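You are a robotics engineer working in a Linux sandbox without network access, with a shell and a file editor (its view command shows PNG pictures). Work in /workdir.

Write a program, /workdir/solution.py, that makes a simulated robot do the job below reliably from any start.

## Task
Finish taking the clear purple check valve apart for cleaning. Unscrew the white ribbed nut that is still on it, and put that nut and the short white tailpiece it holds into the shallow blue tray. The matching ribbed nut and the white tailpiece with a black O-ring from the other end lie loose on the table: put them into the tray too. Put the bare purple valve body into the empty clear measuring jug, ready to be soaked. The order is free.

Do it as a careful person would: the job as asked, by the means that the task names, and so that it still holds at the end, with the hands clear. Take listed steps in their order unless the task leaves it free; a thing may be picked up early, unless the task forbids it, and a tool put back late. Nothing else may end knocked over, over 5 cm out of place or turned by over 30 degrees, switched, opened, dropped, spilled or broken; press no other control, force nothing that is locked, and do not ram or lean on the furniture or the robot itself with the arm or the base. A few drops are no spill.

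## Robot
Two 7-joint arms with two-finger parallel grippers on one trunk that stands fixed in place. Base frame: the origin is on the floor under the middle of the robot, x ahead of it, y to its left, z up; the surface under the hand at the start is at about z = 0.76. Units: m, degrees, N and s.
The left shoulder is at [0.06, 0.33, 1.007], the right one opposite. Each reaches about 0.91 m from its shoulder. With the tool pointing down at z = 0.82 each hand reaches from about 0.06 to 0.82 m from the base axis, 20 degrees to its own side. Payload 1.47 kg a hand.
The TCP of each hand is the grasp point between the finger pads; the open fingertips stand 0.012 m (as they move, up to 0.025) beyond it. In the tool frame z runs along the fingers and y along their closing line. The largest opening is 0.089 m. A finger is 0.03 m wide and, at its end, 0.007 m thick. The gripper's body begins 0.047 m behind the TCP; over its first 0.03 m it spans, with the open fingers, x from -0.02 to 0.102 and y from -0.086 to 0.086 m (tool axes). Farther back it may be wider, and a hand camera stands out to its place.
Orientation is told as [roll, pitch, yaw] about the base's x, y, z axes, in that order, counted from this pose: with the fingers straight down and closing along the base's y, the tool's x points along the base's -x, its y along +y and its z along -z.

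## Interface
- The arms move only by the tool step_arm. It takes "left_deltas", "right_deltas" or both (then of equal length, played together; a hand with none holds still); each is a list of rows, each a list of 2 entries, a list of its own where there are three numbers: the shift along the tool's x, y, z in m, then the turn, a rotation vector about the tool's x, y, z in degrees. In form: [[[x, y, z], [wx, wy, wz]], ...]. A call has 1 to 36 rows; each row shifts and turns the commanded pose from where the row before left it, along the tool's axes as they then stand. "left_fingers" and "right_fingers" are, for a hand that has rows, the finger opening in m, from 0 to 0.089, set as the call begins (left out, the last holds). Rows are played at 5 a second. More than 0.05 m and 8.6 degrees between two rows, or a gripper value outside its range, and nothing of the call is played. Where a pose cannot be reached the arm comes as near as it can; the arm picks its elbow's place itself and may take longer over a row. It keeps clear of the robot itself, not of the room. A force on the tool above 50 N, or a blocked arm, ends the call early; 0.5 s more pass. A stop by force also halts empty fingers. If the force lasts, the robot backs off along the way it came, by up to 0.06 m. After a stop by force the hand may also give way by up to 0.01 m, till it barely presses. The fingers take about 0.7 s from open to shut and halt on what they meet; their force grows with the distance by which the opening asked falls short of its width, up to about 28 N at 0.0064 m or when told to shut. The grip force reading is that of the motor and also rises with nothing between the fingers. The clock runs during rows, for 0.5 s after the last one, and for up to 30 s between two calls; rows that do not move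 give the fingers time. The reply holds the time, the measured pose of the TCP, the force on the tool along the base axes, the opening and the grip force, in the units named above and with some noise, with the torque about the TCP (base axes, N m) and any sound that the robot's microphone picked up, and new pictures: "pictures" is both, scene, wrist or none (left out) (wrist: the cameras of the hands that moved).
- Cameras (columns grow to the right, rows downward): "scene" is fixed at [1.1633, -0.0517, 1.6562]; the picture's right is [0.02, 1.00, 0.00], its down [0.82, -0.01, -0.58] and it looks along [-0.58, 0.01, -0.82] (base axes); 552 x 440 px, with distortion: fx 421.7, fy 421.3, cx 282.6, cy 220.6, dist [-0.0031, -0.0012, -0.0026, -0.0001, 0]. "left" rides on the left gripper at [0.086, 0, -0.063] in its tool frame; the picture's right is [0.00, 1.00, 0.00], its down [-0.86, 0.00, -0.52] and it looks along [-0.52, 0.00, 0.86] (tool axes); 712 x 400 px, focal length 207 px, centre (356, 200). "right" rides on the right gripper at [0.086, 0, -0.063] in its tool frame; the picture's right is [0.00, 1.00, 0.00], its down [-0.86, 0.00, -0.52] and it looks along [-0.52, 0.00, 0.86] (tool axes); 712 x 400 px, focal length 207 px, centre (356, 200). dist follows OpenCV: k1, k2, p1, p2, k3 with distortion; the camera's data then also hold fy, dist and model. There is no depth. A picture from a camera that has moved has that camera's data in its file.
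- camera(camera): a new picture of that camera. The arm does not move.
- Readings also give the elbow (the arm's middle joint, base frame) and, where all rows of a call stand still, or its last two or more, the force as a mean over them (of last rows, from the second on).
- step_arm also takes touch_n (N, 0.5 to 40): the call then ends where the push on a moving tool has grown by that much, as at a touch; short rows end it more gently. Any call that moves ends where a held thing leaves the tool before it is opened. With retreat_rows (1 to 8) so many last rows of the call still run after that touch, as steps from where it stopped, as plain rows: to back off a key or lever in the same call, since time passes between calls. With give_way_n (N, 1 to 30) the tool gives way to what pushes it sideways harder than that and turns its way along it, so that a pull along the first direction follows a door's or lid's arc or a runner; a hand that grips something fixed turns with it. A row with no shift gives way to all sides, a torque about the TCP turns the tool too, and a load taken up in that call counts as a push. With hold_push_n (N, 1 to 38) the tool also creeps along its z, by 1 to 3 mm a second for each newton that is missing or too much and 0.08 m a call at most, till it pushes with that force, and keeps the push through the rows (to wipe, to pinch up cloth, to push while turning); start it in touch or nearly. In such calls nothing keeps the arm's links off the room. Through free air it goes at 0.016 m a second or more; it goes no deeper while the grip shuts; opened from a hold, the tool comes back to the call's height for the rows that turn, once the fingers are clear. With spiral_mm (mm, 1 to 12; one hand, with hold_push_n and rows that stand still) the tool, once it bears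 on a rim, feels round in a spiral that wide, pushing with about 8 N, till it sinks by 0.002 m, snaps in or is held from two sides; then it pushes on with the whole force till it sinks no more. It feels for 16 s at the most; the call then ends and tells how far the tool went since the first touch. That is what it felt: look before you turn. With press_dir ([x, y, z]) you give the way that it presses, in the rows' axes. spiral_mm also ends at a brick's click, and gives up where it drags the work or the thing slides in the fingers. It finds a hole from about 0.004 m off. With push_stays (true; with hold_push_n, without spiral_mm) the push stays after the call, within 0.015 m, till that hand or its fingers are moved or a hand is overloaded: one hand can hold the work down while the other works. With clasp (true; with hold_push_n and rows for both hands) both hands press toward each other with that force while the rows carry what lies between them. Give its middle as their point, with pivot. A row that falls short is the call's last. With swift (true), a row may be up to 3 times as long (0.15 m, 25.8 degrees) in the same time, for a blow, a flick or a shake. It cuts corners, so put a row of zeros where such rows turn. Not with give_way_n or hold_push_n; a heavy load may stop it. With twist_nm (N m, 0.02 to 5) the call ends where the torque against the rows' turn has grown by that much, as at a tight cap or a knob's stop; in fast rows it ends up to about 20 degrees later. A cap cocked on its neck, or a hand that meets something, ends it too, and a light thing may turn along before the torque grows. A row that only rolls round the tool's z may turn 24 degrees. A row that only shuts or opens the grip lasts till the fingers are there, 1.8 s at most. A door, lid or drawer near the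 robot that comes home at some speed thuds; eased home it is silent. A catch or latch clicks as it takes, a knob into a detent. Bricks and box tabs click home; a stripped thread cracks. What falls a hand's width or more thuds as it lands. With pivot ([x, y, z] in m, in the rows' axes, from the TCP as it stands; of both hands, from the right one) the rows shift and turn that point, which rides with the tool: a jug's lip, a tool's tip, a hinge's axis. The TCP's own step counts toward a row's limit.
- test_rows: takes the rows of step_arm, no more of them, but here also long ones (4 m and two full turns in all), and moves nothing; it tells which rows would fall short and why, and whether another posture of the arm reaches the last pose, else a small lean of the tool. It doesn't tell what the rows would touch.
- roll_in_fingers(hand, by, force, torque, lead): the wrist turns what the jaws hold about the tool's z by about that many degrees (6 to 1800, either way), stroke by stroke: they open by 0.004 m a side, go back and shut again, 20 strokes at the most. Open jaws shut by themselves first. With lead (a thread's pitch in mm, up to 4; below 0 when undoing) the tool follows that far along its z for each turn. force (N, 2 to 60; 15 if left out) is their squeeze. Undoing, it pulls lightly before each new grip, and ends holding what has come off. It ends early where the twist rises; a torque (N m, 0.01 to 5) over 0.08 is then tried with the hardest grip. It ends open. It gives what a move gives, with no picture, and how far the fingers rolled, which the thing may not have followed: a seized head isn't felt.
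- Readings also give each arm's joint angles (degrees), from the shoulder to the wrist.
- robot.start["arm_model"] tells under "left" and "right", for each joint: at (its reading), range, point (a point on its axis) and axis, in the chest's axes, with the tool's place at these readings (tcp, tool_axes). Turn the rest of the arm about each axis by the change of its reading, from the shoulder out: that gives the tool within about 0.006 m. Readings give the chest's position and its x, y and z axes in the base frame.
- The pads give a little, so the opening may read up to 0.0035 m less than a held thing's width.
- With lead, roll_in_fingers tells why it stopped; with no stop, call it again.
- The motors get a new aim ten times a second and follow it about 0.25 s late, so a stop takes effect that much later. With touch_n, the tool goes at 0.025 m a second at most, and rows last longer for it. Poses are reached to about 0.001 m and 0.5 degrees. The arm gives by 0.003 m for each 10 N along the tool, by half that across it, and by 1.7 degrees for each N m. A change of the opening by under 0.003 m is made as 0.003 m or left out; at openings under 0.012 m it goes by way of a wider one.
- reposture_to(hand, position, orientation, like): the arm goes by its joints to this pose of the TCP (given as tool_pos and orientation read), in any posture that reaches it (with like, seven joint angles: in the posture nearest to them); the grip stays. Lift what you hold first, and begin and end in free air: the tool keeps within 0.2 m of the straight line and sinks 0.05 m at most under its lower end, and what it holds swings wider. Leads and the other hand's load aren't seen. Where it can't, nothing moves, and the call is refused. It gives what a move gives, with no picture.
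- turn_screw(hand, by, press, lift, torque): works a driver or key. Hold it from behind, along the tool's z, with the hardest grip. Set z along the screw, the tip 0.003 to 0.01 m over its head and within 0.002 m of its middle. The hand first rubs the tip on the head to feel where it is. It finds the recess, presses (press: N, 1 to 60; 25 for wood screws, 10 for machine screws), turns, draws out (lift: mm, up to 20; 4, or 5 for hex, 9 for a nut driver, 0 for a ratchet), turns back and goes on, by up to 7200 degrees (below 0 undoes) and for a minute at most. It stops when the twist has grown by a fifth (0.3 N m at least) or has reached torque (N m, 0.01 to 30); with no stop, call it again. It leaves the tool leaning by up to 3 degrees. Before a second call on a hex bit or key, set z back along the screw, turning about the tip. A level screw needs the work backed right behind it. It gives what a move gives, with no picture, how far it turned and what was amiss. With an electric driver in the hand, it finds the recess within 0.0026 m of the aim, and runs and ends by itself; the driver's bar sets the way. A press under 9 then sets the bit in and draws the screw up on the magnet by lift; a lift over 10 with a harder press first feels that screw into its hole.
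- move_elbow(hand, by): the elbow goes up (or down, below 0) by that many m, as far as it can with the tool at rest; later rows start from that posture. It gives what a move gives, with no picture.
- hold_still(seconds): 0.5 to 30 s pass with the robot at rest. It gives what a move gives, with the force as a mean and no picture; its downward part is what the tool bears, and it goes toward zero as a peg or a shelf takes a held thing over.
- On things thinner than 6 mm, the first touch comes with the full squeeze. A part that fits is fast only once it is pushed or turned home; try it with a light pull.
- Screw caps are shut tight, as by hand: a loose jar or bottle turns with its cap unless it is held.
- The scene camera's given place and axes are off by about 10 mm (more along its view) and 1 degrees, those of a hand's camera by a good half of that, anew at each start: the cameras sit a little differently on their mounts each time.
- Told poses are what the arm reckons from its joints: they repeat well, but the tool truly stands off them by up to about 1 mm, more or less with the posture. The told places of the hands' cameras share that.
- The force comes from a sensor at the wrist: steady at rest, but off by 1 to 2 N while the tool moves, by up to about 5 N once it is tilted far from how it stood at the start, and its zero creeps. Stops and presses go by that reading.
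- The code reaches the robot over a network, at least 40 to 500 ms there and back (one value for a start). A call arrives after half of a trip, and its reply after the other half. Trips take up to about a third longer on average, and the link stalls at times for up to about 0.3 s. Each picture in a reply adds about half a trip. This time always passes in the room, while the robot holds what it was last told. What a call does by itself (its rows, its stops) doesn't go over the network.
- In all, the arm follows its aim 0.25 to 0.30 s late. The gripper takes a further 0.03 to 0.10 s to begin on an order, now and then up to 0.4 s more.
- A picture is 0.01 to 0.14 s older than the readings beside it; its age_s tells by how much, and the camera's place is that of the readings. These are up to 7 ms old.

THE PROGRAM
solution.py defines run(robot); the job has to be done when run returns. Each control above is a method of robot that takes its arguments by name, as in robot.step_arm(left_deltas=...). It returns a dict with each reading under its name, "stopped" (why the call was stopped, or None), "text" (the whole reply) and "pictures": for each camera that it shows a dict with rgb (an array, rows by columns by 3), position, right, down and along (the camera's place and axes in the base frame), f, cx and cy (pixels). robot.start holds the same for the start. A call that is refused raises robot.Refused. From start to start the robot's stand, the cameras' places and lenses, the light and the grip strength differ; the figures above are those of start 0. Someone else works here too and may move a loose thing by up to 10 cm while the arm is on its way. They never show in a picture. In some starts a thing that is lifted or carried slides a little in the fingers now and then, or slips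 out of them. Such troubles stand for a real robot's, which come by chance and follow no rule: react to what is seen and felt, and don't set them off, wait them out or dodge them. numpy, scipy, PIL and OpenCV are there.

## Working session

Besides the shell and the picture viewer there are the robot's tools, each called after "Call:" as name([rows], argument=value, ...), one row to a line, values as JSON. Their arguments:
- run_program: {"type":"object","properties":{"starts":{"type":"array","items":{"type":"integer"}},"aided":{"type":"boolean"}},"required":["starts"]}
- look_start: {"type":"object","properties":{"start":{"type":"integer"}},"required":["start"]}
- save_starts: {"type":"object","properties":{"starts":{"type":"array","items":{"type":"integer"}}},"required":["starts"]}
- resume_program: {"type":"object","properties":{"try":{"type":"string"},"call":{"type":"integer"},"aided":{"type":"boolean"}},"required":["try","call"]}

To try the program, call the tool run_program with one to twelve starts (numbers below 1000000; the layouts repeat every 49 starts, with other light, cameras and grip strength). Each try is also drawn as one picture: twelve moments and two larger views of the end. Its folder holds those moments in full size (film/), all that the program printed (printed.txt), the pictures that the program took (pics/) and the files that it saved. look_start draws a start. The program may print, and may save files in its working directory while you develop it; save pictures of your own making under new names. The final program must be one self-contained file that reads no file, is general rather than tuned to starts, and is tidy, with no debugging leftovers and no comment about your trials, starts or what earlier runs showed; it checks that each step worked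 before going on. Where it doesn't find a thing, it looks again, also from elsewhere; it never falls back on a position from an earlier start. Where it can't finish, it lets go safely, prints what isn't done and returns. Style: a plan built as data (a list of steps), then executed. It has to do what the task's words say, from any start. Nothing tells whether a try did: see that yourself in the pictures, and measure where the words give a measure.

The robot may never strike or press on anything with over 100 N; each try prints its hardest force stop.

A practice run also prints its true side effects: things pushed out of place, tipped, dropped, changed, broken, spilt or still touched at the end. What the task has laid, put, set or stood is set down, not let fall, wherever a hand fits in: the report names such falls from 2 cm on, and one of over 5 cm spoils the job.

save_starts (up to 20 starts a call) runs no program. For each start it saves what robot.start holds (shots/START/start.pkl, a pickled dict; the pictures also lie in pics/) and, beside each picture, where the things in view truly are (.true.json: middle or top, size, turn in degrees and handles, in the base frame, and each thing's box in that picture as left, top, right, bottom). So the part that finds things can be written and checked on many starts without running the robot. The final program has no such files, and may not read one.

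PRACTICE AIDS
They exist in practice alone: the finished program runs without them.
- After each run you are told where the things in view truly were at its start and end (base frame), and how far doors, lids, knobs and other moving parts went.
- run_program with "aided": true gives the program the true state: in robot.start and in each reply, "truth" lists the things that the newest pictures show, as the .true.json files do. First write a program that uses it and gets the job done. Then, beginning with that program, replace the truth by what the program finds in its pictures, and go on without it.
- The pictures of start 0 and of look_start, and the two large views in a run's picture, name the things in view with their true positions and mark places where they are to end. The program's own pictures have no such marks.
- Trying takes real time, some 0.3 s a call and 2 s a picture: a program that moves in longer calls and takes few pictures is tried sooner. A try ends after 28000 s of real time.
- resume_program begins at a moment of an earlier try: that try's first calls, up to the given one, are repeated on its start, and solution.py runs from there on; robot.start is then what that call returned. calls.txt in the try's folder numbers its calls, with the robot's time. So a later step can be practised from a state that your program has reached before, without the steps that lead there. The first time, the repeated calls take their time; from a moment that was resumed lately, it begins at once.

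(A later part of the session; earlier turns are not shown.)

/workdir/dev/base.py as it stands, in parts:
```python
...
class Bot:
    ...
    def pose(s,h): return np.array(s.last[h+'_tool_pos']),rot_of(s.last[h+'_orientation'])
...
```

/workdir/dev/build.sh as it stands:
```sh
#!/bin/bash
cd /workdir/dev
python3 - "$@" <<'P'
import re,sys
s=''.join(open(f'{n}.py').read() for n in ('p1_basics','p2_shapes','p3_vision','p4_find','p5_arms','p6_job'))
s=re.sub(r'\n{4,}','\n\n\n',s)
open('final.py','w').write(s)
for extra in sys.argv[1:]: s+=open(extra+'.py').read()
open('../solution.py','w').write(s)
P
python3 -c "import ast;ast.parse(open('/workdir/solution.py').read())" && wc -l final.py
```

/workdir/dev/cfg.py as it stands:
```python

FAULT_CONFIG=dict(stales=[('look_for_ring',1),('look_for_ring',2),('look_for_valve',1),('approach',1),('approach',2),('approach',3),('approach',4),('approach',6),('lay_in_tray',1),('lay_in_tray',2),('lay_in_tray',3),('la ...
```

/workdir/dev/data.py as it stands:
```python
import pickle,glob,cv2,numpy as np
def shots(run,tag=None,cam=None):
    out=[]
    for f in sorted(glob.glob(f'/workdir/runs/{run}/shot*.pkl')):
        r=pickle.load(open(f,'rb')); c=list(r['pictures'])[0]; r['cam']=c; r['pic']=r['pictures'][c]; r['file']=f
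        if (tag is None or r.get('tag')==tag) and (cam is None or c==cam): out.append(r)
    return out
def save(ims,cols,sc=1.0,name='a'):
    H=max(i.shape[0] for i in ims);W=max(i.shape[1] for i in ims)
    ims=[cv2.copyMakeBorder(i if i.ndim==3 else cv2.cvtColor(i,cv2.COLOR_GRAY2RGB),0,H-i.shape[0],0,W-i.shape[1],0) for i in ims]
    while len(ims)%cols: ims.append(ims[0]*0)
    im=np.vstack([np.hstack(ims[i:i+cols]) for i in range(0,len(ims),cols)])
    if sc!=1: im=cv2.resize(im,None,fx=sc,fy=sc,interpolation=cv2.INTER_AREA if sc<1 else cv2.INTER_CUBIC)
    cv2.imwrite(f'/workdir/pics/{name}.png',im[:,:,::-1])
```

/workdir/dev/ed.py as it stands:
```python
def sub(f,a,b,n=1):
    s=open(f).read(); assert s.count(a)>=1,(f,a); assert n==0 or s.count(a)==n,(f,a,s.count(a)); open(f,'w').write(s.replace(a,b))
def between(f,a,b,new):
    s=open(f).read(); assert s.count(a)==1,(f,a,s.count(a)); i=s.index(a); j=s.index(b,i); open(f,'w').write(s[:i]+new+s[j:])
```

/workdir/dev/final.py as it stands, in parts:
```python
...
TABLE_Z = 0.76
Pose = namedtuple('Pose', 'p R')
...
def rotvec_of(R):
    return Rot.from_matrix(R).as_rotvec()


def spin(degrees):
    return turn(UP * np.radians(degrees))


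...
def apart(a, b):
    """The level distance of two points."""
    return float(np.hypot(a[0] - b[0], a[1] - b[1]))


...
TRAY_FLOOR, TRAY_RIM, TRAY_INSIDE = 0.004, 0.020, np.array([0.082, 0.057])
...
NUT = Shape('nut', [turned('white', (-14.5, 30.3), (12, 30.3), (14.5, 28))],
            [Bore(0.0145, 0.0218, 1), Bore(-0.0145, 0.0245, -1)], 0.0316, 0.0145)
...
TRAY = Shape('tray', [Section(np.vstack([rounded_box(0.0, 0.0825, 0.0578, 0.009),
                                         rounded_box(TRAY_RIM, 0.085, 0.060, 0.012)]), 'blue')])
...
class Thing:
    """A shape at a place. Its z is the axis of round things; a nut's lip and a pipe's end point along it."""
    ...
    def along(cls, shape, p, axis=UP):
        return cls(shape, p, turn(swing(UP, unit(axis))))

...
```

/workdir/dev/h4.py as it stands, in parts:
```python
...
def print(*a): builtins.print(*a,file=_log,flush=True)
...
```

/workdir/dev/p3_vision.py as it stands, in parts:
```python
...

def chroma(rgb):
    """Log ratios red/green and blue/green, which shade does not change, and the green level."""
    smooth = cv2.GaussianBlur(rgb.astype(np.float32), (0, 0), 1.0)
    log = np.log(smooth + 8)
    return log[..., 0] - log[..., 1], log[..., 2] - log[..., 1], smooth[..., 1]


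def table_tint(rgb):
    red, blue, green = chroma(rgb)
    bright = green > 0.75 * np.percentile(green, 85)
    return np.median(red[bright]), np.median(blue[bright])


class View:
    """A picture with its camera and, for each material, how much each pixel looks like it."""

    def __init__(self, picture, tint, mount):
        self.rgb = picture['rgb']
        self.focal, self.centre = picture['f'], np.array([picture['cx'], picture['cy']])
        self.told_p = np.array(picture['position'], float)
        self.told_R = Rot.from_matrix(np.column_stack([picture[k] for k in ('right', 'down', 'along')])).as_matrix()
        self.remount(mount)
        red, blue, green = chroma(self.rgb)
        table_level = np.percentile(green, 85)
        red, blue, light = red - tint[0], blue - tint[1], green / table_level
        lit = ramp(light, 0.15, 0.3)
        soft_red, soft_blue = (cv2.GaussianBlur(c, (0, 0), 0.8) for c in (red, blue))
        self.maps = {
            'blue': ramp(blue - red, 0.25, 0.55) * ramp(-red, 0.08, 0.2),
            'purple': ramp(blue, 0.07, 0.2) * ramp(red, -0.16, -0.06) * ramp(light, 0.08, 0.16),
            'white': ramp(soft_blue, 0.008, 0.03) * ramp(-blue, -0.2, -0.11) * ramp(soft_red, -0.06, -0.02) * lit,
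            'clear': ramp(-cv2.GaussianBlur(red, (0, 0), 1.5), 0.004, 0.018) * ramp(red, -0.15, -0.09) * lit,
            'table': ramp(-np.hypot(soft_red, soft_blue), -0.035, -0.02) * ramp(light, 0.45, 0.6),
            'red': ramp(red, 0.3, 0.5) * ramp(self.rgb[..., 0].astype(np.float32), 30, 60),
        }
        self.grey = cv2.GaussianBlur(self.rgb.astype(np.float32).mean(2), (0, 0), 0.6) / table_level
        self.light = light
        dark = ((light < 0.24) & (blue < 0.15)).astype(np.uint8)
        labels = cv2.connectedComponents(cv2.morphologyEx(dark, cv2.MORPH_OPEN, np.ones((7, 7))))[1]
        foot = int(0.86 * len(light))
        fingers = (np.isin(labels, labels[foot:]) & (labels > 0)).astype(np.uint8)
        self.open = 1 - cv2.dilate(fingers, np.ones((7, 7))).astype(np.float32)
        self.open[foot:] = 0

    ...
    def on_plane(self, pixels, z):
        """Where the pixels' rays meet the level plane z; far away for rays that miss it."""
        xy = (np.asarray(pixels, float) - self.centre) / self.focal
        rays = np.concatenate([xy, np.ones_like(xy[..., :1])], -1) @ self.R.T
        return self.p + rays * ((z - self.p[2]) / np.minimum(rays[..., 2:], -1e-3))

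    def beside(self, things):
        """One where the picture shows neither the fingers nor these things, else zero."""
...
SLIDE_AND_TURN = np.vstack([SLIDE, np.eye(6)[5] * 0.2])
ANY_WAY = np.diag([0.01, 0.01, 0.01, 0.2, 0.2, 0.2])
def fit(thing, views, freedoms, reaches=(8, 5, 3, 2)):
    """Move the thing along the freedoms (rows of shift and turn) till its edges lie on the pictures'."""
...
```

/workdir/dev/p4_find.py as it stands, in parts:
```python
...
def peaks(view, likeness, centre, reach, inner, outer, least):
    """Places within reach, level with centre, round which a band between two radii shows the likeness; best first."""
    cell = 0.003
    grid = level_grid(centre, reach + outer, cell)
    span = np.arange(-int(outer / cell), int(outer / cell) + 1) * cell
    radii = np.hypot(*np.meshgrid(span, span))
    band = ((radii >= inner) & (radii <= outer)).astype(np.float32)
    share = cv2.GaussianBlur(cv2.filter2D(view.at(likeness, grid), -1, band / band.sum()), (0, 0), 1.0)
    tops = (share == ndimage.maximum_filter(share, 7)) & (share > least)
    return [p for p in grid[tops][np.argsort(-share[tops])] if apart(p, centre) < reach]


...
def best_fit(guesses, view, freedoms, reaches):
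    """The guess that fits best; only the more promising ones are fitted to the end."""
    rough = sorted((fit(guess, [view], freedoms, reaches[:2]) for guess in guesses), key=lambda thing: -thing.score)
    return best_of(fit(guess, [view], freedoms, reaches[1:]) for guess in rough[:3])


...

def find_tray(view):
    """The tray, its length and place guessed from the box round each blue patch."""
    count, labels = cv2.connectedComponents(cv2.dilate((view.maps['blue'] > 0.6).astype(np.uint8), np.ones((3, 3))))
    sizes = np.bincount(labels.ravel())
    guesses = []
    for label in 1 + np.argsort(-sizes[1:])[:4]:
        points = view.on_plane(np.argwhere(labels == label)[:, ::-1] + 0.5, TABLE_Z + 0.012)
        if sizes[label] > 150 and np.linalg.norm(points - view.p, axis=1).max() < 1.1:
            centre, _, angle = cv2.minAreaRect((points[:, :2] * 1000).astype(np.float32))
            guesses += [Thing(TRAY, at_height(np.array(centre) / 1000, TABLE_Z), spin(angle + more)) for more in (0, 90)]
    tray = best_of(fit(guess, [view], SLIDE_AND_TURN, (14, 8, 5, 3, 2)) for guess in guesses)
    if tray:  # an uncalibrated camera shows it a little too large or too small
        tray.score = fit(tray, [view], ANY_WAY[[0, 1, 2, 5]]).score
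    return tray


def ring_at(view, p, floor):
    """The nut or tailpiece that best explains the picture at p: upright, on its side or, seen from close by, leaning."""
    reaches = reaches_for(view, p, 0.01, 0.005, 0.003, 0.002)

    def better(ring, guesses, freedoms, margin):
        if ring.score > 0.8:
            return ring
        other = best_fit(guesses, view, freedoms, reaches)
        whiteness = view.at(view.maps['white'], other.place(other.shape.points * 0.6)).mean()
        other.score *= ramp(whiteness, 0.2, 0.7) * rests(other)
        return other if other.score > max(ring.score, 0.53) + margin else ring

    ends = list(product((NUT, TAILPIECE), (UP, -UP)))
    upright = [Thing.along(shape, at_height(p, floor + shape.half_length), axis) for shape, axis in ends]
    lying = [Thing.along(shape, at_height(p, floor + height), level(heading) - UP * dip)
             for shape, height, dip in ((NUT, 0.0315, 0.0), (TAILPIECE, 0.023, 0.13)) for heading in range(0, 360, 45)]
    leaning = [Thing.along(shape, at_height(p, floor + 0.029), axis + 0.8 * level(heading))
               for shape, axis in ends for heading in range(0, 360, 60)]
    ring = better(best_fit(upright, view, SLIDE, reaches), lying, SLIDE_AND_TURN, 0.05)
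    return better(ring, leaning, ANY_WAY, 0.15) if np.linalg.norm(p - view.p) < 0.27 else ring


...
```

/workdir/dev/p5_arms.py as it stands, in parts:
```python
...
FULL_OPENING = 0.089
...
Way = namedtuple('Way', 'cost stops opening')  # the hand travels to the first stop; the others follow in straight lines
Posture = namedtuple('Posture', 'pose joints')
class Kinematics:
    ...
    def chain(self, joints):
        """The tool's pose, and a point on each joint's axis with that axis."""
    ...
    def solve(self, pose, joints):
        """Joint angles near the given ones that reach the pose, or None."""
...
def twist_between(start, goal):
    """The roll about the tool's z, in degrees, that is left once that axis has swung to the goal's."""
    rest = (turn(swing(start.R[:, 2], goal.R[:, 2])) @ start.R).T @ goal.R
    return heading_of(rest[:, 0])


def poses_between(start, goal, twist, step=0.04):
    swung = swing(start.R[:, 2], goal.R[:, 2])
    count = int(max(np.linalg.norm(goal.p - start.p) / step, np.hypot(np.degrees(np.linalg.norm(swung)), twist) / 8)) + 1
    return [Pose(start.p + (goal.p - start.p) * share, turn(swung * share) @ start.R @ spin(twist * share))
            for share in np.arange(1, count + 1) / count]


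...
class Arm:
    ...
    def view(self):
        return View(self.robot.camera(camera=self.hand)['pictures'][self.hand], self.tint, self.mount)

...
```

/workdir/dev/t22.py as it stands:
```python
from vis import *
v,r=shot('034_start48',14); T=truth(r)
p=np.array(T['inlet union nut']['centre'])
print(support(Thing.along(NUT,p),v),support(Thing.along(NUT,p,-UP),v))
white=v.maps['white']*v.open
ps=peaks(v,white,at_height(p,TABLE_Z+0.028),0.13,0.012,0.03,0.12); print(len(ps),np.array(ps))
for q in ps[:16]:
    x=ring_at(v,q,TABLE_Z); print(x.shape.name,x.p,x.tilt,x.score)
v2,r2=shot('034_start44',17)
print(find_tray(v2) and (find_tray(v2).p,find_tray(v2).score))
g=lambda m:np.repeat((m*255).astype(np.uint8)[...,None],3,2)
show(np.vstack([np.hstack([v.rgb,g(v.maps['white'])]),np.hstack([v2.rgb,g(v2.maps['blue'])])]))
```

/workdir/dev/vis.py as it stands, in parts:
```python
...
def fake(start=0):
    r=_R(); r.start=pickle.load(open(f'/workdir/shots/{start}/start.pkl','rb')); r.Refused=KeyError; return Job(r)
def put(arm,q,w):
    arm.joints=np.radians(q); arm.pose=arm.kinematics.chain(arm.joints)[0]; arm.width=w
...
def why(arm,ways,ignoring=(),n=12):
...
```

```bash
cd /workdir/dev && python3 - <<'E'
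from ed import *
f='p3_vision.py'
between(f,'def chroma(rgb):','class View:','''def chroma(rgb):
    """Log ratios red/green and blue/green, which shade does not change, the green level, and where the light clips."""
    smooth = cv2.GaussianBlur(rgb.astype(np.float32), (0, 0), 1.0)
    log = np.log(smooth + 8)
    return log[..., 0] - log[..., 1], log[..., 2] - log[..., 1], smooth[..., 1], (smooth.max(2) > 250) & (smooth.min(2) > 200)


def table_tint(rgb):
    red, blue, green, clipped = chroma(rgb)
    bright = (green > 0.75 * np.percentile(green, 85)) & ~clipped
    return np.median(red[bright]), np.median(blue[bright])


''')
sub(f,'''        red, blue, green = chroma(self.rgb)
        table_level = np.percentile(green, 85)
        red, blue, light = red - tint[0], blue - tint[1], green / table_level
''','''        red, blue, green, clipped = chroma(self.rgb)
        table_level = np.percentile(green, 85)
        red, blue, light = red - tint[0], blue - tint[1], green / table_level
        glare = cv2.dilate(cv2.erode(clipped.astype(np.uint8), np.ones((17, 17))), np.ones((33, 33))) > 0
        red[clipped], blue[clipped] = 0.0, 0.05 * ~glare[clipped]  # a wide clipped patch is table, a narrow one white plastic
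''')
f='p4_find.py'
between(f,'def find_tray(view):','def ring_at(','''def find_tray(view):
    """The tray, guessed to share a corner with the box round a blue patch, since it may be partly hidden."""
    labels = cv2.connectedComponents(cv2.dilate((view.maps['blue'] > 0.6).astype(np.uint8), np.ones((3, 3))))[1]
    sizes = np.bincount(labels.ravel())
    guesses = []
    for label in 1 + np.argsort(-sizes[1:])[:4]:
        points = view.on_plane(np.argwhere(labels == label)[:, ::-1] + 0.5, TABLE_Z + 0.012)
        if sizes[label] > 150 and np.linalg.norm(points - view.p, axis=1).max() < 1.1:
            angle = cv2.minAreaRect((points[:, :2] * 1000).astype(np.float32))[2]
            for R, corner in product((spin(angle), spin(angle + 90)), product((1, -1), (1, -1))):
                farthest = ((points @ R)[:, :2] * corner).max(0) - TRAY_INSIDE - 0.005
                guesses.append(Thing(TRAY, R @ np.r_[farthest * corner, TABLE_Z], R))
    tray = best_fit(guesses, view, SLIDE_AND_TURN, (14, 8, 5, 3, 2))
    if tray:  # an uncalibrated camera shows it a little too large or too small
        tray.score = fit(tray, [view], ANY_WAY[[0, 1, 2, 5]]).score
    return tray


''')
sub(f,'''    return [p for p in grid[tops][np.argsort(-share[tops])] if apart(p, centre) < reach]
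''','''    places = []
    for p in grid[tops][np.argsort(-share[tops])]:
        if apart(p, centre) < reach and all(apart(p, other) > 3 * cell for other in places):
            places.append(p)
    return places
''')
E
./build.sh footer; cat >> t22.py <<'E'
v2.open=v2.beside([Thing.along(NUT,[0.559,-0.099,0.871],Pose(*r2['pose']).R[:,2]*-1)])
t=find_tray(v2); print(t.p,t.score)
E
python3 t22.py
```

```text
1513 final.py
0.9994002730758101 0.7267358285409433
6 [[ 0.422  0.002  0.788]
 [ 0.374  0.053  0.788]
 [ 0.347  0.062  0.788]
 [ 0.383  0.029  0.788]
 [ 0.35   0.029  0.788]
 [ 0.458 -0.013  0.788]]
nut [0.421 0.    0.774] 0.0 1.0
tailpiece [0.371 0.053 0.776] 0.0 0.07191258134513066
tailpiece [0.344 0.061 0.776] 0.0 0.08641700222067637
nut [0.375 0.025 0.774] 0.0 0.11162099485044126
tailpiece [0.356 0.034 0.776] 0.0 0.0988981691125321
tailpiece [ 0.465 -0.01   0.776] 0.0 0.1118249491641396
(array([ 0.54, -0.1 ,  0.76]), 0.6369070786696214)
[ 0.54 -0.1   0.76] 0.7135351772966056
```

View /workdir/pics/a.png

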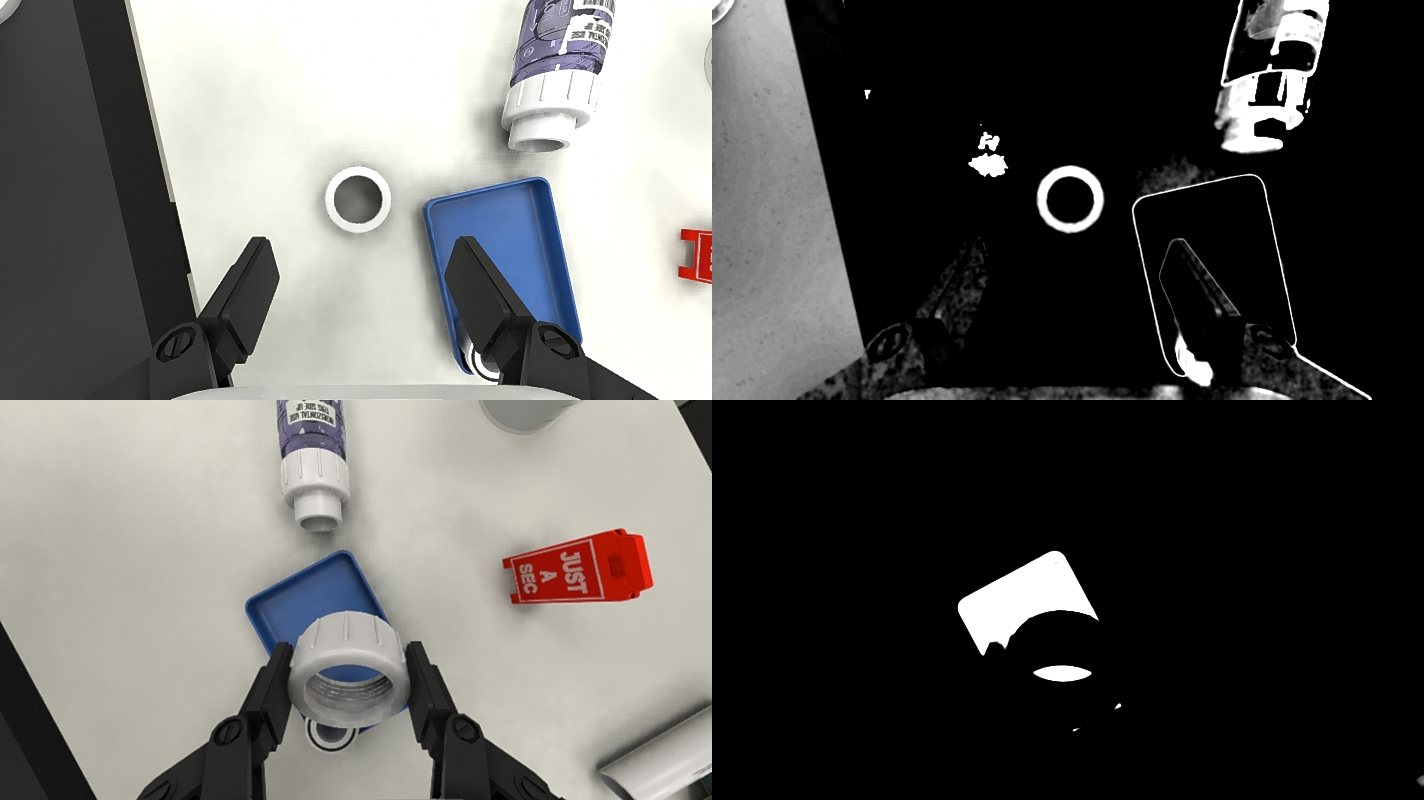

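```bash
cd /workdir/dev && sed -i 's/np.ones((17, 17))), np.ones((33, 33))/np.ones((21, 21))), np.ones((37, 37))/' p3_vision.py && cat > gain.py <<'E'


# ================= DEV GAIN
_G={}
def _gain(r):
    for c,p in (r.get('pictures') or {}).items():
        if c=='scene': continue
        if c not in _G:
            _G[c]=np.random.default_rng().uniform(*GAIN_RANGE)/np.percentile(p['rgb'][...,1],85); print('gain',c,round(_G[c],2),round(_G[c]*np.percentile(p['rgb'][...,1],85)))
        p['rgb']=np.clip(np.round(p['rgb']*_G[c]),0,255).astype(np.uint8)
    return r
class _Gain:
    def __init__(s,r): s.r=r; s.start=_gain(r.start)
    def camera(s,camera): return _gain(s.r.camera(camera=camera))
    def __getattr__(s,n): return getattr(s.r,n)
def run(robot,_run=run): _run(_Gain(robot))
E
echo "
GAIN_RANGE=(245,285)" > cfg.py; ./build.sh footer cfg gain; python3 -c "
import pickle,numpy as np,glob
for run in ('034_start48','034_start44'):
  for n in (1,2,3,4,5,6,7,10,14,18):
    f=glob.glob(f'/workdir/runs/{run}/shot{n:02d}_*')[0]; r=pickle.load(open(f,'rb')); c=list(r['pictures'])[0]; print(n,c,np.percentile(r['pictures'][c]['rgb'][...,1],85),end=' | ')
  print()
"
```

```text
1513 final.py
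1 left 202.0 | 2 left 227.0 | 3 left 219.0 | 4 left 217.0 | 5 left 214.0 | 6 right 246.0 | 7 right 251.0 | 10 right 247.0 | 14 right 255.0 | 18 right 240.0 | 
1 left 181.0 | 2 left 180.0 | 3 left 182.0 | 4 left 192.0 | 5 left 174.0 | 6 right 230.0 | 7 right 218.0 | 10 right 197.0 | 14 right 195.0 | 18 right 224.0 | 
```

Call:
run_program(starts=[55,56,57,58,59,60], aided=true)

```text
start 55: the program ran to its end; ended at 223 s after 117 calls; force stops 0; side effects: none; picture: runs/035_start55/film.png
truly, at the start (base frame, m): clear check valve middle [0.674, 0.1, 0.791], turned -24.0 degrees; outlet tailpiece middle [0.641, 0.027, 0.791], turned 156.0 degrees; blue parts tray middle [0.59, -0.1, 0.77], turned -90.0 degrees; inlet tailpiece middle [0.5, 0.1, 0.776], turned -90.0 degrees; parts tray top [0.59, -0.1, 0.764], turned -90.0 degrees; inlet union nut middle [0.47, 0.0, 0.774], turned -90.0 degrees; measuring jug middle [0.915, 0.05, 0.832], turned 0.0 degrees
truly, at the end (base frame, m): clear check valve middle [0.674, 0.1, 0.791], turned -24.0 degrees; outlet tailpiece middle [0.641, 0.027, 0.791], turned 156.0 degrees; blue parts tray middle [0.59, -0.1, 0.77], turned -90.0 degrees; inlet tailpiece middle [0.559, -0.158, 0.78], turned -89.0 degrees; parts tray top [0.59, -0.1, 0.764], turned -90.0 degrees; inlet union nut middle [0.613, -0.132, 0.778], turned -101.0 degrees; measuring jug middle [0.915, 0.05, 0.832], turned 0.0 degrees; grey tailpiece middle [0.61, -0.54, 0.82], turned 90.0 degrees
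truly, parts that move: desk sign back leaf turns from -20 (shut) to 0 (open) degrees: 0 at the start, 0 to 0 on the way, 0 at the end
gain right 1.62 281
gain left 1.47 246
Trouble on the way to "the left camera is calibrated": the views of the tray do not agree
Trouble on the way to "the left camera is calibrated": the views of the tray do not agree
Trouble on the way to "the left camera is calibrated": the views of the tray do not agree
Trouble on the way to "the valve stands on its bare end": the valve is not where it was seen
Trouble on the way to "the valve stands on its bare end": the valve is not where it was seen
Trouble on the way to "the valve stands on its bare end": the valve is not where it was seen
Trouble on the way to "the valve stands on its bare end": the valve is not where it was seen
Trouble on the way to "the valve stands on its bare end": the valve is not where it was seen
Trouble on the way to "the valve stands on its bare end": the valve is not where it was seen
Trouble on the way to "the valve stands on its bare end": the valve is not where it was seen
Trouble on the way to "the valve stands on its bare end": the valve is not where it was seen
Not done: the left camera is calibrated
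Not done: the valve stands on its bare end
Not done: the nut is unscrewed and laid in the tray
Not done: the tailpiece is lifted off and laid in the tray
Not done: the bare body is in the jug

start 56: the program ran to its end; ended at 294 s after 152 calls; force stops 0; side effects: none; picture: runs/035_start56/film.png
truly, at the start (base frame, m): clear check valve middle [0.624, 0.05, 0.791], turned -24.0 degrees; outlet tailpiece middle [0.591, -0.023, 0.791], turned 156.0 degrees; blue parts tray middle [0.54, -0.15, 0.77], turned -90.0 degrees; inlet tailpiece middle [0.45, 0.05, 0.776], turned -90.0 degrees; parts tray top [0.54, -0.15, 0.764], turned -90.0 degrees; inlet union nut middle [0.42, -0.05, 0.774], turned -90.0 degrees; measuring jug middle [0.865, 0.0, 0.832], turned 0.0 degrees; inlet o-ring middle [0.45, 0.05, 0.791], turned -90.0 degrees
truly, at the end (base frame, m): clear check valve middle [0.847, -0.005, 0.827], turned 28.0 degrees; outlet tailpiece middle [0.568, -0.096, 0.78], turned 110.0 degrees; blue parts tray middle [0.54, -0.15, 0.77], turned -90.0 degrees; inlet tailpiece middle [0.507, -0.209, 0.78], turned -89.0 degrees; parts tray top [0.54, -0.15, 0.764], turned -90.0 degrees; inlet union nut middle [0.562, -0.183, 0.778], turned -116.0 degrees; measuring jug middle [0.864, 0.0, 0.832], turned 0.0 degrees; valve flap middle [0.847, -0.004, 0.81], turned to -0.0 degrees (shut 0.0, open 50.0); desk sign back leaf middle [0.765, -0.185, 0.807], turned to 0.0 degrees (shut -20.0, open 0.0); red desk sign middle [0.746, -0.179, 0.807], turned -106.0 degrees; outlet union nut middle [0.518, -0.131, 0.778], turned 18.0 degrees; inlet o-ring middle [0.507, -0.209, 0.795], turned -89.0 degrees; grey tailpiece middle [0.56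, -0.59, 0.82], turned 90.0 degrees; grey union nut middle [0.56, -0.59, 0.801], turned -90.0 degrees; grey pipe union middle [0.56, -0.59, 0.782], turned -90.0 degrees
truly, parts that move: desk sign back leaf turns from -20 (shut) to 0 (open) degrees: 0 at the start, 0 to 0 on the way, 0 at the end; valve flap turns from 0 (shut) to 50 (open) degrees: -0 at the start, -0 to -0 on the way, -0 at the end
gain right 2.32 262
gain left 1.49 245
Trouble on the way to "a last look at the tray is taken": the left arm has no clear way to its parking place
Trouble on the way to "a last look at the tray is taken": the left arm has no clear way to its parking place
Not done: a last look at the tray is taken

start 57: the program ran to its end; ended at 332 s after 160 calls; force stops 0; side effects: none; picture: runs/035_start57/film.png
truly, at the start (base frame, m): clear check valve middle [0.624, 0.15, 0.791], turned -24.0 degrees; outlet tailpiece middle [0.591, 0.077, 0.791], turned 156.0 degrees; blue parts tray middle [0.54, -0.05, 0.77], turned -90.0 degrees; inlet tailpiece middle [0.45, 0.15, 0.776], turned -90.0 degrees; parts tray top [0.54, -0.05, 0.764], turned -90.0 degrees; inlet union nut middle [0.42, 0.05, 0.774], turned -90.0 degrees; measuring jug middle [0.865, 0.1, 0.832], turned 0.0 degrees; inlet o-ring middle [0.45, 0.15, 0.791], turned -90.0 degrees
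truly, at the end (base frame, m): clear check valve middle [0.85, 0.103, 0.827], turned 51.0 degrees; outlet tailpiece middle [0.569, 0.004, 0.78], turned 102.0 degrees; blue parts tray middle [0.54, -0.05, 0.77], turned -90.0 degrees; inlet tailpiece middle [0.508, -0.109, 0.78], turned -95.0 degrees; parts tray top [0.54, -0.05, 0.764], turned -90.0 degrees; inlet union nut middle [0.562, -0.082, 0.778], turned -116.0 degrees; measuring jug middle [0.865, 0.1, 0.832], turned 0.0 degrees; grey tailpiece middle [0.56, -0.49, 0.82], turned 90.0 degrees; grey union nut middle [0.56, -0.49, 0.801], turned -90.0 degrees; grey pipe union middle [0.56, -0.49, 0.782], turned -90.0 degrees
truly, parts that move: desk sign back leaf turns from -20 (shut) to 0 (open) degrees: 0 at the start, 0 to 0 on the way, 0 at the end; tester bleed button slides from 0 (shut) to 4 (open) mm: -0 at the start, -0 to -0 on the way, -0 at the end; gauge needle turns from 0 (shut) to 240 (open) degrees: -0 at the start, -0 to -0 on the way, -0 at the end; valve flap turns from 0 (shut) to 50 (open) degrees: -0 at the start, -0 to -0 on the way, -0 at the end
gain right 1.53 282
gain left 1.68 274
Trouble on the way to "every tailpiece that is off the valve lies in the tray": the tailpiece is no longer where it was
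Done.

start 58: the program ran to its end; ended at 592 s after 296 calls; force stops 0; side effects: none; picture: runs/035_start58/film.png
truly, at the start (base frame, m): clear check valve middle [0.624, 0.1, 0.791], turned -24.0 degrees; outlet tailpiece middle [0.591, 0.027, 0.791], turned 156.0 degrees; blue parts tray middle [0.54, -0.1, 0.77], turned -90.0 degrees; inlet tailpiece middle [0.45, 0.1, 0.776], turned -90.0 degrees; parts tray top [0.54, -0.1, 0.764], turned -90.0 degrees; inlet union nut middle [0.42, 0.0, 0.774], turned -90.0 degrees; measuring jug middle [0.865, 0.05, 0.832], turned 0.0 degrees; inlet o-ring middle [0.45, 0.1, 0.791], turned -90.0 degrees; outlet union nut middle [0.599, 0.044, 0.791], turned -24.0 degrees
truly, at the end (base frame, m): clear check valve middle [0.539, 0.059, 0.823], turned 2.0 degrees; outlet tailpiece middle [0.54, 0.059, 0.903], turned -178.0 degrees; blue parts tray middle [0.541, -0.104, 0.77], turned -90.0 degrees; inlet tailpiece middle [0.412, 0.124, 0.776], turned 115.0 degrees; parts tray top [0.541, -0.104, 0.764], turned -90.0 degrees; inlet union nut middle [0.565, -0.14, 0.778], turned -117.0 degrees; measuring jug middle [0.865, 0.05, 0.832], turned 0.0 degrees; grey tailpiece middle [0.56, -0.54, 0.82], turned 90.0 degrees; grey union nut middle [0.56, -0.54, 0.801], turned -90.0 degrees; inlet o-ring middle [0.412, 0.124, 0.791], turned 115.0 degrees; grey pipe union middle [0.56, -0.54, 0.782], turned -90.0 degrees
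truly, parts that move: desk sign back leaf turns from -20 (shut) to 0 (open) degrees: 0 at the start, 0 to 0 on the way, 0 at the end; valve flap turns from 0 (shut) to 50 (open) degrees: -0 at the start, -0 to -0 on the way, -0 at the end
gain right 1.39 278
gain left 1.71 266
Trouble on the way to "the right camera is calibrated": the views of the tray do not agree
Trouble on the way to "the right camera is calibrated": the views of the tray do not agree
Trouble on the way to "the right camera is calibrated": the views of the tray do not agree
Trouble on the way to "every tailpiece that is off the valve lies in the tray": the tailpiece does not come to rest in the tray
Trouble on the way to "every tailpiece that is off the valve lies in the tray": the tailpiece does not come to rest in the tray
Trouble on the way to "every tailpiece that is off the valve lies in the tray": the tailpiece does not come to rest in the tray
Trouble on the way to "every nut that is off the valve lies in the tray": the nut is no longer where it was
Trouble on the way to "every nut that is off the valve lies in the tray": the nut is no longer where it was
Trouble on the way to "every nut that is off the valve lies in the tray": the tray is no longer where it was
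Trouble on the way to "the nut is unscrewed and laid in the tray": the nut is not where it should be
Trouble on the way to "the valve stands on its bare end": the valve is no longer where it was
Trouble on the way to "the nut is unscrewed and laid in the tray": the nut is not where it should be
Trouble on the way to "the nut is unscrewed and laid in the tray": the nut is not where it should be
Trouble on the way to "a last look at the tray is taken": the tray is no longer where it was
Trouble on the way to "a last look at the tray is taken": the tray is no longer where it was
Trouble on the way to "every tailpiece that is off the valve lies in the tray": the tray is no longer where it was
Not done: the tray, the jug, the valve and its loose parts are found
Not done: the right camera is calibrated
Not done: every tailpiece that is off the valve lies in the tray
Not done: every nut that is off the valve lies in the tray
Not done: the nut is unscrewed and laid in the tray
Not done: the tailpiece is lifted off and laid in the tray
Not done: the bare body is in the jug
Not done: a last look at the tray is taken

start 59: the program ran to its end; ended at 127 s after 74 calls; force stops 0; side effects: none; picture: runs/035_start59/film.png
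truly, at the start (base frame, m): clear check valve middle [0.674, 0.05, 0.791], turned -24.0 degrees; outlet tailpiece middle [0.641, -0.023, 0.791], turned 156.0 degrees; blue parts tray middle [0.59, -0.15, 0.77], turned -90.0 degrees; inlet tailpiece middle [0.5, 0.05, 0.776], turned -90.0 degrees; parts tray top [0.59, -0.15, 0.764], turned -90.0 degrees; inlet union nut middle [0.47, -0.05, 0.774], turned -90.0 degrees; measuring jug middle [0.915, 0.0, 0.832], turned 0.0 degrees; inlet o-ring middle [0.5, 0.05, 0.791], turned -90.0 degrees
truly, at the end (base frame, m): clear check valve middle [0.674, 0.05, 0.791], turned -24.0 degrees; outlet tailpiece middle [0.641, -0.023, 0.791], turned 156.0 degrees; blue parts tray middle [0.59, -0.15, 0.77], turned -90.0 degrees; inlet tailpiece middle [0.558, -0.209, 0.78], turned -93.0 degrees; parts tray top [0.59, -0.15, 0.764], turned -90.0 degrees; inlet union nut middle [0.613, -0.181, 0.778], turned -104.0 degrees; measuring jug middle [0.915, 0.0, 0.832], turned 0.0 degrees; inlet o-ring middle [0.558, -0.209, 0.795], turned -93.0 degrees
truly, parts that move: desk sign back leaf turns from -20 (shut) to 0 (open) degrees: 0 at the start, 0 to 0 on the way, 0 at the end
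gain right 1.36 261
gain left 1.45 270
Trouble on the way to "the valve stands on its bare end": the left arm has no clear way to the valve
Trouble on the way to "the valve stands on its bare end": the left arm has no clear way to the valve
Trouble on the way to "the valve stands on its bare end": the left arm has no clear way to the valve
Trouble on the way to "the valve stands on its bare end": the left arm has no clear way to the valve
Trouble on the way to "the valve stands on its bare end": the left arm has no clear way to the valve
Trouble on the way to "the valve stands on its bare end": the left arm has no clear way to the valve
Trouble on the way to "the valve stands on its bare end": the left arm has no clear way to the valve
Trouble on the way to "the valve stands on its bare end": the left arm has no clear way to the valve
Not done: the valve stands on its bare end
Not done: the nut is unscrewed and laid in the tray
Not done: the tailpiece is lifted off and laid in the tray
Not done: the bare body is in the jug

start 60: the program ran to its end; ended at 329 s after 163 calls; force stops 0; side effects: none; picture: runs/035_start60/film.png
truly, at the start (base frame, m): clear check valve middle [0.674, 0.1, 0.791], turned -24.0 degrees; outlet tailpiece middle [0.641, 0.027, 0.791], turned 156.0 degrees; blue parts tray middle [0.59, -0.1, 0.77], turned -90.0 degrees; inlet tailpiece middle [0.5, 0.1, 0.776], turned -90.0 degrees; parts tray top [0.59, -0.1, 0.764], turned -90.0 degrees; inlet union nut middle [0.47, 0.0, 0.774], turned -90.0 degrees; measuring jug middle [0.915, 0.05, 0.832], turned 0.0 degrees; inlet o-ring middle [0.5, 0.1, 0.791], turned -90.0 degrees
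truly, at the end (base frame, m): clear check valve middle [0.895, 0.046, 0.827], turned 49.0 degrees; outlet tailpiece middle [0.618, -0.046, 0.78], turned 106.0 degrees; blue parts tray middle [0.59, -0.1, 0.77], turned -90.0 degrees; inlet tailpiece middle [0.557, -0.157, 0.78], turned -90.0 degrees; parts tray top [0.59, -0.1, 0.764], turned -90.0 degrees; inlet union nut middle [0.613, -0.13, 0.778], turned -104.0 degrees; measuring jug middle [0.912, 0.048, 0.832], turned 0.0 degrees; grey tailpiece middle [0.61, -0.54, 0.82], turned 90.0 degrees
truly, parts that move: desk sign back leaf turns from -20 (shut) to 0 (open) degrees: 0 at the start, 0 to 0 on the way, 0 at the end; valve flap turns from 0 (shut) to 50 (open) degrees: -0 at the start, -0 to -0 on the way, -0 at the end
gain right 1.44 260
gain left 1.32 247
Done.
```

Call:
save_starts(starts=[1000,1001,1002,1003,1004,1005,1006,1007,1008,1009,1010,1011,1012,1013,1014,1015,1016,1017,1018,1019])

```text
shots/1000: start.pkl, pics/000_scene.true.json, pics/000_right.true.json, pics/000_left.true.json
shots/1001: start.pkl, pics/000_scene.true.json, pics/000_right.true.json, pics/000_left.true.json
shots/1002: start.pkl, pics/000_scene.true.json, pics/000_right.true.json, pics/000_left.true.json
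shots/1003: start.pkl, pics/000_scene.true.json, pics/000_right.true.json, pics/000_left.true.json
shots/1004: start.pkl, pics/000_scene.true.json, pics/000_right.true.json, pics/000_left.true.json
shots/1005: start.pkl, pics/000_scene.true.json, pics/000_right.true.json, pics/000_left.true.json
shots/1006: start.pkl, pics/000_scene.true.json, pics/000_right.true.json, pics/000_left.true.json
shots/1007: start.pkl, pics/000_scene.true.json, pics/000_right.true.json, pics/000_left.true.json
shots/1008: start.pkl, pics/000_scene.true.json, pics/000_right.true.json, pics/000_left.true.json
shots/1009: start.pkl, pics/000_scene.true.json, pics/000_right.true.json, pics/000_left.true.json
shots/1010: start.pkl, pics/000_scene.true.json, pics/000_right.true.json, pics/000_left.true.json
shots/1011: start.pkl, pics/000_scene.true.json, pics/000_right.true.json, pics/000_left.true.json
shots/1012: start.pkl, pics/000_scene.true.json, pics/000_right.true.json, pics/000_left.true.json
shots/1013: start.pkl, pics/000_scene.true.json, pics/000_right.true.json, pics/000_left.true.json
shots/1014: start.pkl, pics/000_scene.true.json, pics/000_right.true.json, pics/000_left.true.json
shots/1015: start.pkl, pics/000_scene.true.json, pics/000_right.true.json, pics/000_left.true.json
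shots/1016: start.pkl, pics/000_scene.true.json, pics/000_right.true.json, pics/000_left.true.json
shots/1017: start.pkl, pics/000_scene.true.json, pics/000_right.true.json, pics/000_left.true.json
shots/1018: start.pkl, pics/000_scene.true.json, pics/000_right.true.json, pics/000_left.true.json
shots/1019: start.pkl, pics/000_scene.true.json, pics/000_right.true.json, pics/000_left.true.json
```

```bash
cd /workdir && grep -h "calibrate \[" runs/035_*/log.txt | cut -c1-150; echo; tail -28 runs/035_start56/log.txt | cut -c1-170; echo; grep -m1 -B14 "no clear way" runs/035_start59/log.txt | cut -c1-170; echo; grep -h "calibrate \[" runs/0{18,19,24,33,34}_*/log.txt | sed 's/.*s=\([0-9.]*\).*/\1/' | sort -n | tr '\n' ' '
```

```text
      calibrate [-5.8 0.5 -16.8 -5.9 -9.3 1.3] tray [0.565 -0.126 0.760] tilt 0 s=0.40 ERR [-25.3 -25.7 0.0] (0)
      calibrate [-4.9 1.1 -17.0 -4.5 -12.5 -0.1] tray [0.565 -0.126 0.760] tilt 0 s=0.40 ERR [-25.1 -25.9 0.0] (0)
      calibrate [-5.5 0.2 -17.2 -7.5 -10.4 0.4] tray [0.565 -0.126 0.760] tilt 0 s=0.40 ERR [-25.0 -25.9 0.0] (0)
      calibrate [7.9 3.1 0.8 0.3 0.9 1.0] tray [0.588 -0.100 0.760] tilt 0 s=0.93 ERR [-2.0 -0.5 0.0] (0)
      calibrate [0.2 -4.1 1.5 0.8 0.7 5.8] tray [0.539 -0.150 0.760] tilt 0 s=0.92 ERR [-0.6 -0.0 -0.0] (0)
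      calibrate [4.0 -2.9 10.8 14.0 2.1 -3.2] tray [0.540 -0.149 0.760] tilt 0 s=0.98 ERR [-0.4 0.5 0.0] (0)
      calibrate [1.2 0.9 0.5 -8.4 1.4 4.1] tray [0.541 -0.050 0.760] tilt 0 s=0.95 ERR [0.7 -0.1 -0.0] (0)
      calibrate [-3.5 3.1 11.5 -6.3 5.3 -4.7] tray [0.540 -0.051 0.760] tilt 0 s=0.95 ERR [-0.0 -0.5 0.0] (0)
      calibrate [-4.5 1.2 3.1 -7.8 0.6 3.2] tray [0.539 -0.099 0.760] tilt 0 s=0.93 ERR [-0.8 0.6 0.0] (0)
      calibrate [-3.1 -0.9 0.4 -1.0 -11.1 -1.4] tray [0.512 -0.121 0.760] tilt 0 s=0.38 ERR [-27.8 -21.0 -0.0] (0)
      calibrate [-3.0 -1.5 -0.4 -2.7 -12.6 -1.0] tray [0.513 -0.121 0.760] tilt 0 s=0.38 ERR [-27.1 -21.2 0.0] (0)
      calibrate [-3.5 -1.3 -1.4 -2.3 -11.2 -1.4] tray [0.513 -0.122 0.760] tilt 0 s=0.38 ERR [-26.8 -21.6 0.0] (0)
      calibrate [4.1 -0.6 -6.1 2.0 1.1 4.6] tray [0.590 -0.150 0.760] tilt 0 s=0.91 ERR [0.1 0.4 0.0] (0)
      calibrate [-1.4 -6.4 -5.9 5.5 -0.3 -3.4] tray [0.590 -0.151 0.760] tilt 0 s=0.96 ERR [0.2 -0.9 0.0] (0)
      calibrate [-0.4 0.4 0.9 3.2 -6.3 1.3] tray [0.590 -0.101 0.760] tilt 0 s=0.95 ERR [0.5 -1.0 -0.0] (0)
      calibrate [0.8 -3.7 -0.4 0.2 -9.0 2.1] tray [0.590 -0.102 0.760] tilt 0 s=0.94 ERR [-0.1 -2.2 0.0] (0)

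   #144 t277.3 l n3 [0.7182 0.0581 1.0505] h-48 t45 F [0.5 -0.2 -2.2] T [0.00 0.04 -0.03] w 0.0515 [2 22 21 93 27 28 -49]  
   #145 t279.2 l n4 [0.8443 -0.0030 1.0522] h-35 t45 F [0.4 -0.1 -2.0] T [0.00 0.04 -0.01] w 0.0515 [20 65 6 23 7 49 -18]  
   #146 t280.3 l n1 [0.8456 -0.0014 1.0531] h-35 t45 F [-0.2 0.5 -1.3] T [-0.02 0.02 -0.04] w 0.0515 [19 64 8 26 4 47 -17]  
   take the inside of the jug cost 0.18 room 2.9
   #147 t287.4 l n28 [0.8476 -0.0034 0.9135] h-35 t45 F [0.0 0.3 -1.5] T [-0.01 0.02 -0.02] w 0.0515 [16 63 13 50 3 24 -20]  
   #148 t290.1 l n9 [0.8447 -0.0030 0.8955] h-35 t45 F [0.6 -0.2 0.4] T [-0.02 0.01 0.00] w 0.0515 [15 63 13 53 3 21 -21] STOP 
   #149 t291.2 l n1 [0.8447 -0.0029 0.8952] h-35 t45 F [0.6 0.1 0.0] T [0.02 0.07 -0.03] w 0.0573 [15 63 13 53 3 21 -21]  
   #150 t292.6 l n3 [0.8449 -0.0032 0.9500] h-35 t45 F [-0.1 0.0 -0.1] T [0.00 -0.01 0.00] w 0.0573 [16 59 13 51 3 27 -19]  
   #151 t294.1 l n3 [0.8107 0.0116 1.0134] h-23 t31 F [0.6 0.2 0.4] T [-0.01 0.11 -0.03] w 0.0887 [23 64 1 22 -1 63 0]  
   take a viewpoint cost 0.35 room 90.0
      moved clear check valve [0.721, 0.056, 0.873] -> [0.847, -0.005, 0.827] 0
   #152 pic 32 left
      refit jug [0.850 -0.003 0.760] tilt 0 s=0.46 ERR [1.0 -2.8 0.0] (0) by [1.4 1.6 0.0]
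   see_jug jug [0.852 0.001 0.760] tilt 0 s=0.48 ERR [3.1 1.1 0.0] (0)
   see_all 
        tray [0.540 -0.150 0.760] tilt 0 s=0.83 ERR [-0.1 0.4 -0.0] (0)
        jug [0.852 0.001 0.760] tilt 0 s=0.48 ERR [3.1 1.1 0.0] (0)
        valve body [0.852 0.001 0.827] tilt 0 s=0.00 ERR [5.1 6.1 -0.5] (0)
        tailpiece [0.507 -0.209 0.780] tilt 0 s=0.92 ERR [0.0 0.2 -0.0] (0)
        nut [0.561 -0.182 0.778] tilt 0 s=1.00 ERR [-0.6 1.0 0.5] (0)
        nut [0.518 -0.130 0.778] tilt 0 s=1.00 ERR [-0.3 0.7 0.5] (0)
        tailpiece [0.568 -0.095 0.780] tilt 0 s=1.00 ERR [-0.1 1.1 -0.0] (180)
        signs ['[0.75 -0.19]']
STEP a last look at the tray is taken t=294.1 cpu=11
TROUBLE Trouble('the left arm has no clear way to its parking place')
STEP a last look at the tray is taken t=294.1 cpu=11
TROUBLE Trouble('the left arm has no clear way to its parking place')
END 294.1 cpu=11

   #52 t90.9 r n11 [0.3004 -0.3995 1.1001] h60 t0 F [-0.2 0.1 0.2] T [-0.02 -0.02 0.01] w 0.0887 [-47 -47 18 131 13 95 -94]  
   take its parking place cost 0.00 room 328.0
   #53 reposture right [-3 -44 -8 131 -6 93 -69] None
   #54 t96.0 l n13 [0.6556 0.0808 0.9632] h-60 t31 F [0.3 -0.7 0.1] T [0.05 0.04 0.02] w 0.0887 [-11 22 33 102 14 36 -52]  
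   take a viewpoint cost 0.00 room 128.9
   #55 pic 18 left
   see_all 
        tray [0.590 -0.151 0.760] tilt 0 s=0.85 ERR [0.3 -1.0 0.0] (0)
        jug [0.900 -0.004 0.760] tilt 0 s=0.95 ERR [0.5 -3.9 0.0] (0)
        valve [0.675 0.051 0.791] tilt 90 s=0.89 ERR [0.6 0.5 0.0] (90)
        tailpiece [0.726 0.029 0.783] tilt 83 s=0.59 ERR [84.7 51.6 -8.0] (90)
        tailpiece [0.558 -0.210 0.780] tilt 0 s=0.96 ERR [-0.4 -0.6 0.0] (0)
        nut [0.613 -0.182 0.778] tilt 0 s=1.00 ERR [0.1 -1.3 0.5] (0)
        signs ['[0.79 -0.16]']
TROUBLE Trouble('the left arm has no clear way to the valve')

0.00 0.00 0.87 0.89 0.90 0.91 0.91 0.91 0.91 0.92 0.92 0.92 0.92 0.92 0.92 0.92 0.92 0.93 0.93 0.93 0.93 0.93 0.93 0.93 0.93 0.93 0.93 0.93 0.93 0.93 0.93 0.93 0.93 0.94 0.94 0.94 0.94 0.94 0.94 0.94 0.94 0.94 0.94 0.94 0.94 0.94 0.94 0.94 0.94 0.94 0.94 0.94 0.94 0.94 0.95 0.95 0.95 0.95 0.95 0.95 0.95 0.95 0.95 0.95 0.95 0.95 0.95 0.95 0.95 0.95 0.95 0.95 0.96 0.96 0.96 0.96 0.96 0.96 0.96 0.96 0.96 0.97 0.97 0.97 0.97 0.97 0.97 0.97 0.97 0.98 0.98 0.98 
```

```bash
cd /workdir/dev && cat > t24.py <<'E'
from vis import *
j=fake(0); b=j.bench
put(j.right,[-3,-44,-8,131,-6,93,-69],0.089); put(j.left,[23,64,1,22,-1,63,0],0.089)
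a=j.left; print(a.pose.p,np.degrees(a.kinematics.low),np.degrees(a.kinematics.high))
why(a,[Way(0,[a.parking],FULL_OPENING)])
start=Posture(a.pose,a.joints); tw=twist_between(a.pose,a.parking); q=a.joints
for p in poses_between(a.pose,a.parking,tw):
    q=a.kinematics.solve(p,q); print(p.p,None if q is None else np.degrees(q).round())
    if q is None: break
L=[]
for d in glob.glob('/workdir/shots/*'):
    s=pickle.load(open(d+'/start.pkl','rb'))
    for c in ('left','right'): L.append(np.percentile(s['pictures'][c]['rgb'][...,1],85))
print(np.sort(L))
E
python3 t24.py
```

```text
[0.809 0.009 1.017] [-172. -113. -172.    0. -172.  -92. -172.] [172. 115. 172. 178. 172. 175. 172.]
gap 0.012
1 ways; best room 0.3280000000000001 ok 1
0.00 h-60 room 328.0 first 328.0 reach False | None | None | None | None | None | None | None
[0.779 0.032 1.022] None
[128. 136. 143. 143. 143. 144. 145. 145. 146. 148. 148. 149. 149. 149. 149. 149. 150. 150. 151. 153. 153. 154. 154. 155. 155. 155. 157. 157. 160. 160. 161. 162. 162. 163. 164. 164. 164. 164. 164.
 164. 164. 165. 165. 166. 167. 168. 169. 169. 170. 170. 170. 170. 171. 172. 172. 172. 172. 173. 174. 174. 174. 176. 176. 178. 178. 178. 178. 178. 179. 180. 181. 182. 183. 183. 183. 184. 184. 184.
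 184. 185. 185. 185. 187. 189. 191. 191. 191. 192. 192. 193. 193. 194. 194. 194. 194. 195. 196. 196. 196. 196. 196. 197. 197. 197. 197. 198. 198. 198. 200. 203. 204. 204. 205. 206. 210. 211. 214.
 215. 221. 231.]
```

```bash
cd /workdir/dev && cat > t25.py <<'E'
from vis import *
j=fake(0); a=j.left; K=a.kinematics
put(a,[23,64,1,22,-1,63,0],0.089)
for e in range(0,50,4):
    q=a.joints.copy(); q[3]=np.radians(e); _,P,A=K.chain(q); print(e,round(np.linalg.norm(P[5]-P[1]),4),end=' | ')
print(); print(K.points,K.axes)
pose=poses_between(a.pose,a.parking,twist_between(a.pose,a.parking))[0]; joints=a.joints
for _ in range(25):
    tool, points, axes = K.chain(joints)
    error = np.r_[pose.p - tool.p, 0.2 * rotvec_of(pose.R @ tool.R.T)]
    print(np.degrees(joints).round(1),np.linalg.norm(error).round(4))
    J = np.vstack([np.cross(axes, tool.p - points).T, 0.2 * axes.T])
    for _ in range(2):
        step = J.T @ np.linalg.solve(J @ J.T + 1e-4 * np.eye(6), error)
        J[:, ((joints <= K.low) & (step < 0)) | ((joints >= K.high) & (step > 0))] = 0
    joints = np.clip(joints + step * min(1, 0.4 / max(np.abs(step).max(), 1e-9)), K.low, K.high)
E
python3 t25.py | head -28; cat /workdir/runs/0[123]*/log.txt | grep -oE "\[-?[0-9]+ -?[0-9]+ -?[0-9]+ -?[0-9]+ -?[0-9]+ -?[0-9]+ -?[0-9]+\]" | tr -d '[]' | awk '{print $4}' | sort -n | uniq -c | head -12
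```

```text
0 0.636 | 4 0.6401 | 8 0.6434 | 12 0.6459 | 16 0.6477 | 20 0.6486 | 24 0.6488 | 28 0.6482 | 32 0.6468 | 36 0.6446 | 40 0.6417 | 44 0.638 | 48 0.6335 | 
[[ 0.06   0.33   1.007]
 [ 0.06   0.33   1.007]
 [-0.002  0.395  1.286]
 [ 0.039  0.366  1.302]
 [ 0.311  0.168  1.403]
 [ 0.311  0.168  1.403]
 [ 0.372  0.123  1.306]] [[ 0.     0.    -1.   ]
 [ 0.725  0.688  0.   ]
 [ 0.211 -0.223 -0.952]
 [ 0.6    0.798 -0.053]
 [-0.8    0.596 -0.07 ]
 [ 0.598  0.802  0.002]
 [ 0.001 -0.003  1.   ]]
[23. 64.  1. 22. -1. 63.  0.] 0.0393
[22.2 67.   1.6 11.8 -1.1 75.7 -3. ] 0.0154
[22.6 79.8  1.5  0.  -1.2 83.8 -3.2] 0.1042
[22.4 73.4  1.5  0.  -1.2 80.2 -3.1] 0.0103
[22.4 73.8  1.5  0.  -1.2 79.  -3.1] 0.0089
[22.4 73.8  1.5  0.  -1.2 79.  -3.1] 0.0089
[22.4 73.8  1.5  0.  -1.2 79.  -3.1] 0.0089
[22.4 73.8  1.5  0.  -1.2 79.  -3.1] 0.0089
[22.4 73.8  1.5  0.  -1.2 79.  -3.1] 0.0089
[22.5 73.8  1.5  0.  -1.2 79.  -3.1] 0.0089
[22.5 73.8  1.5  0.  -1.2 79.  -3.1] 0.0089
[22.5 73.8  1.5  0.  -1.2 79.  -3.1] 0.0089
[22.5 73.8  1.5  0.  -1.2 79.  -3.1] 0.0089
[22.5 73.8  1.5  0.  -1.2 79.  -3.1] 0.0089
      3 19
      2 20
      5 21
      7 22
      9 23
     16 24
     13 25
     24 26
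     21 27
     13 28
     19 29
     20 30
```

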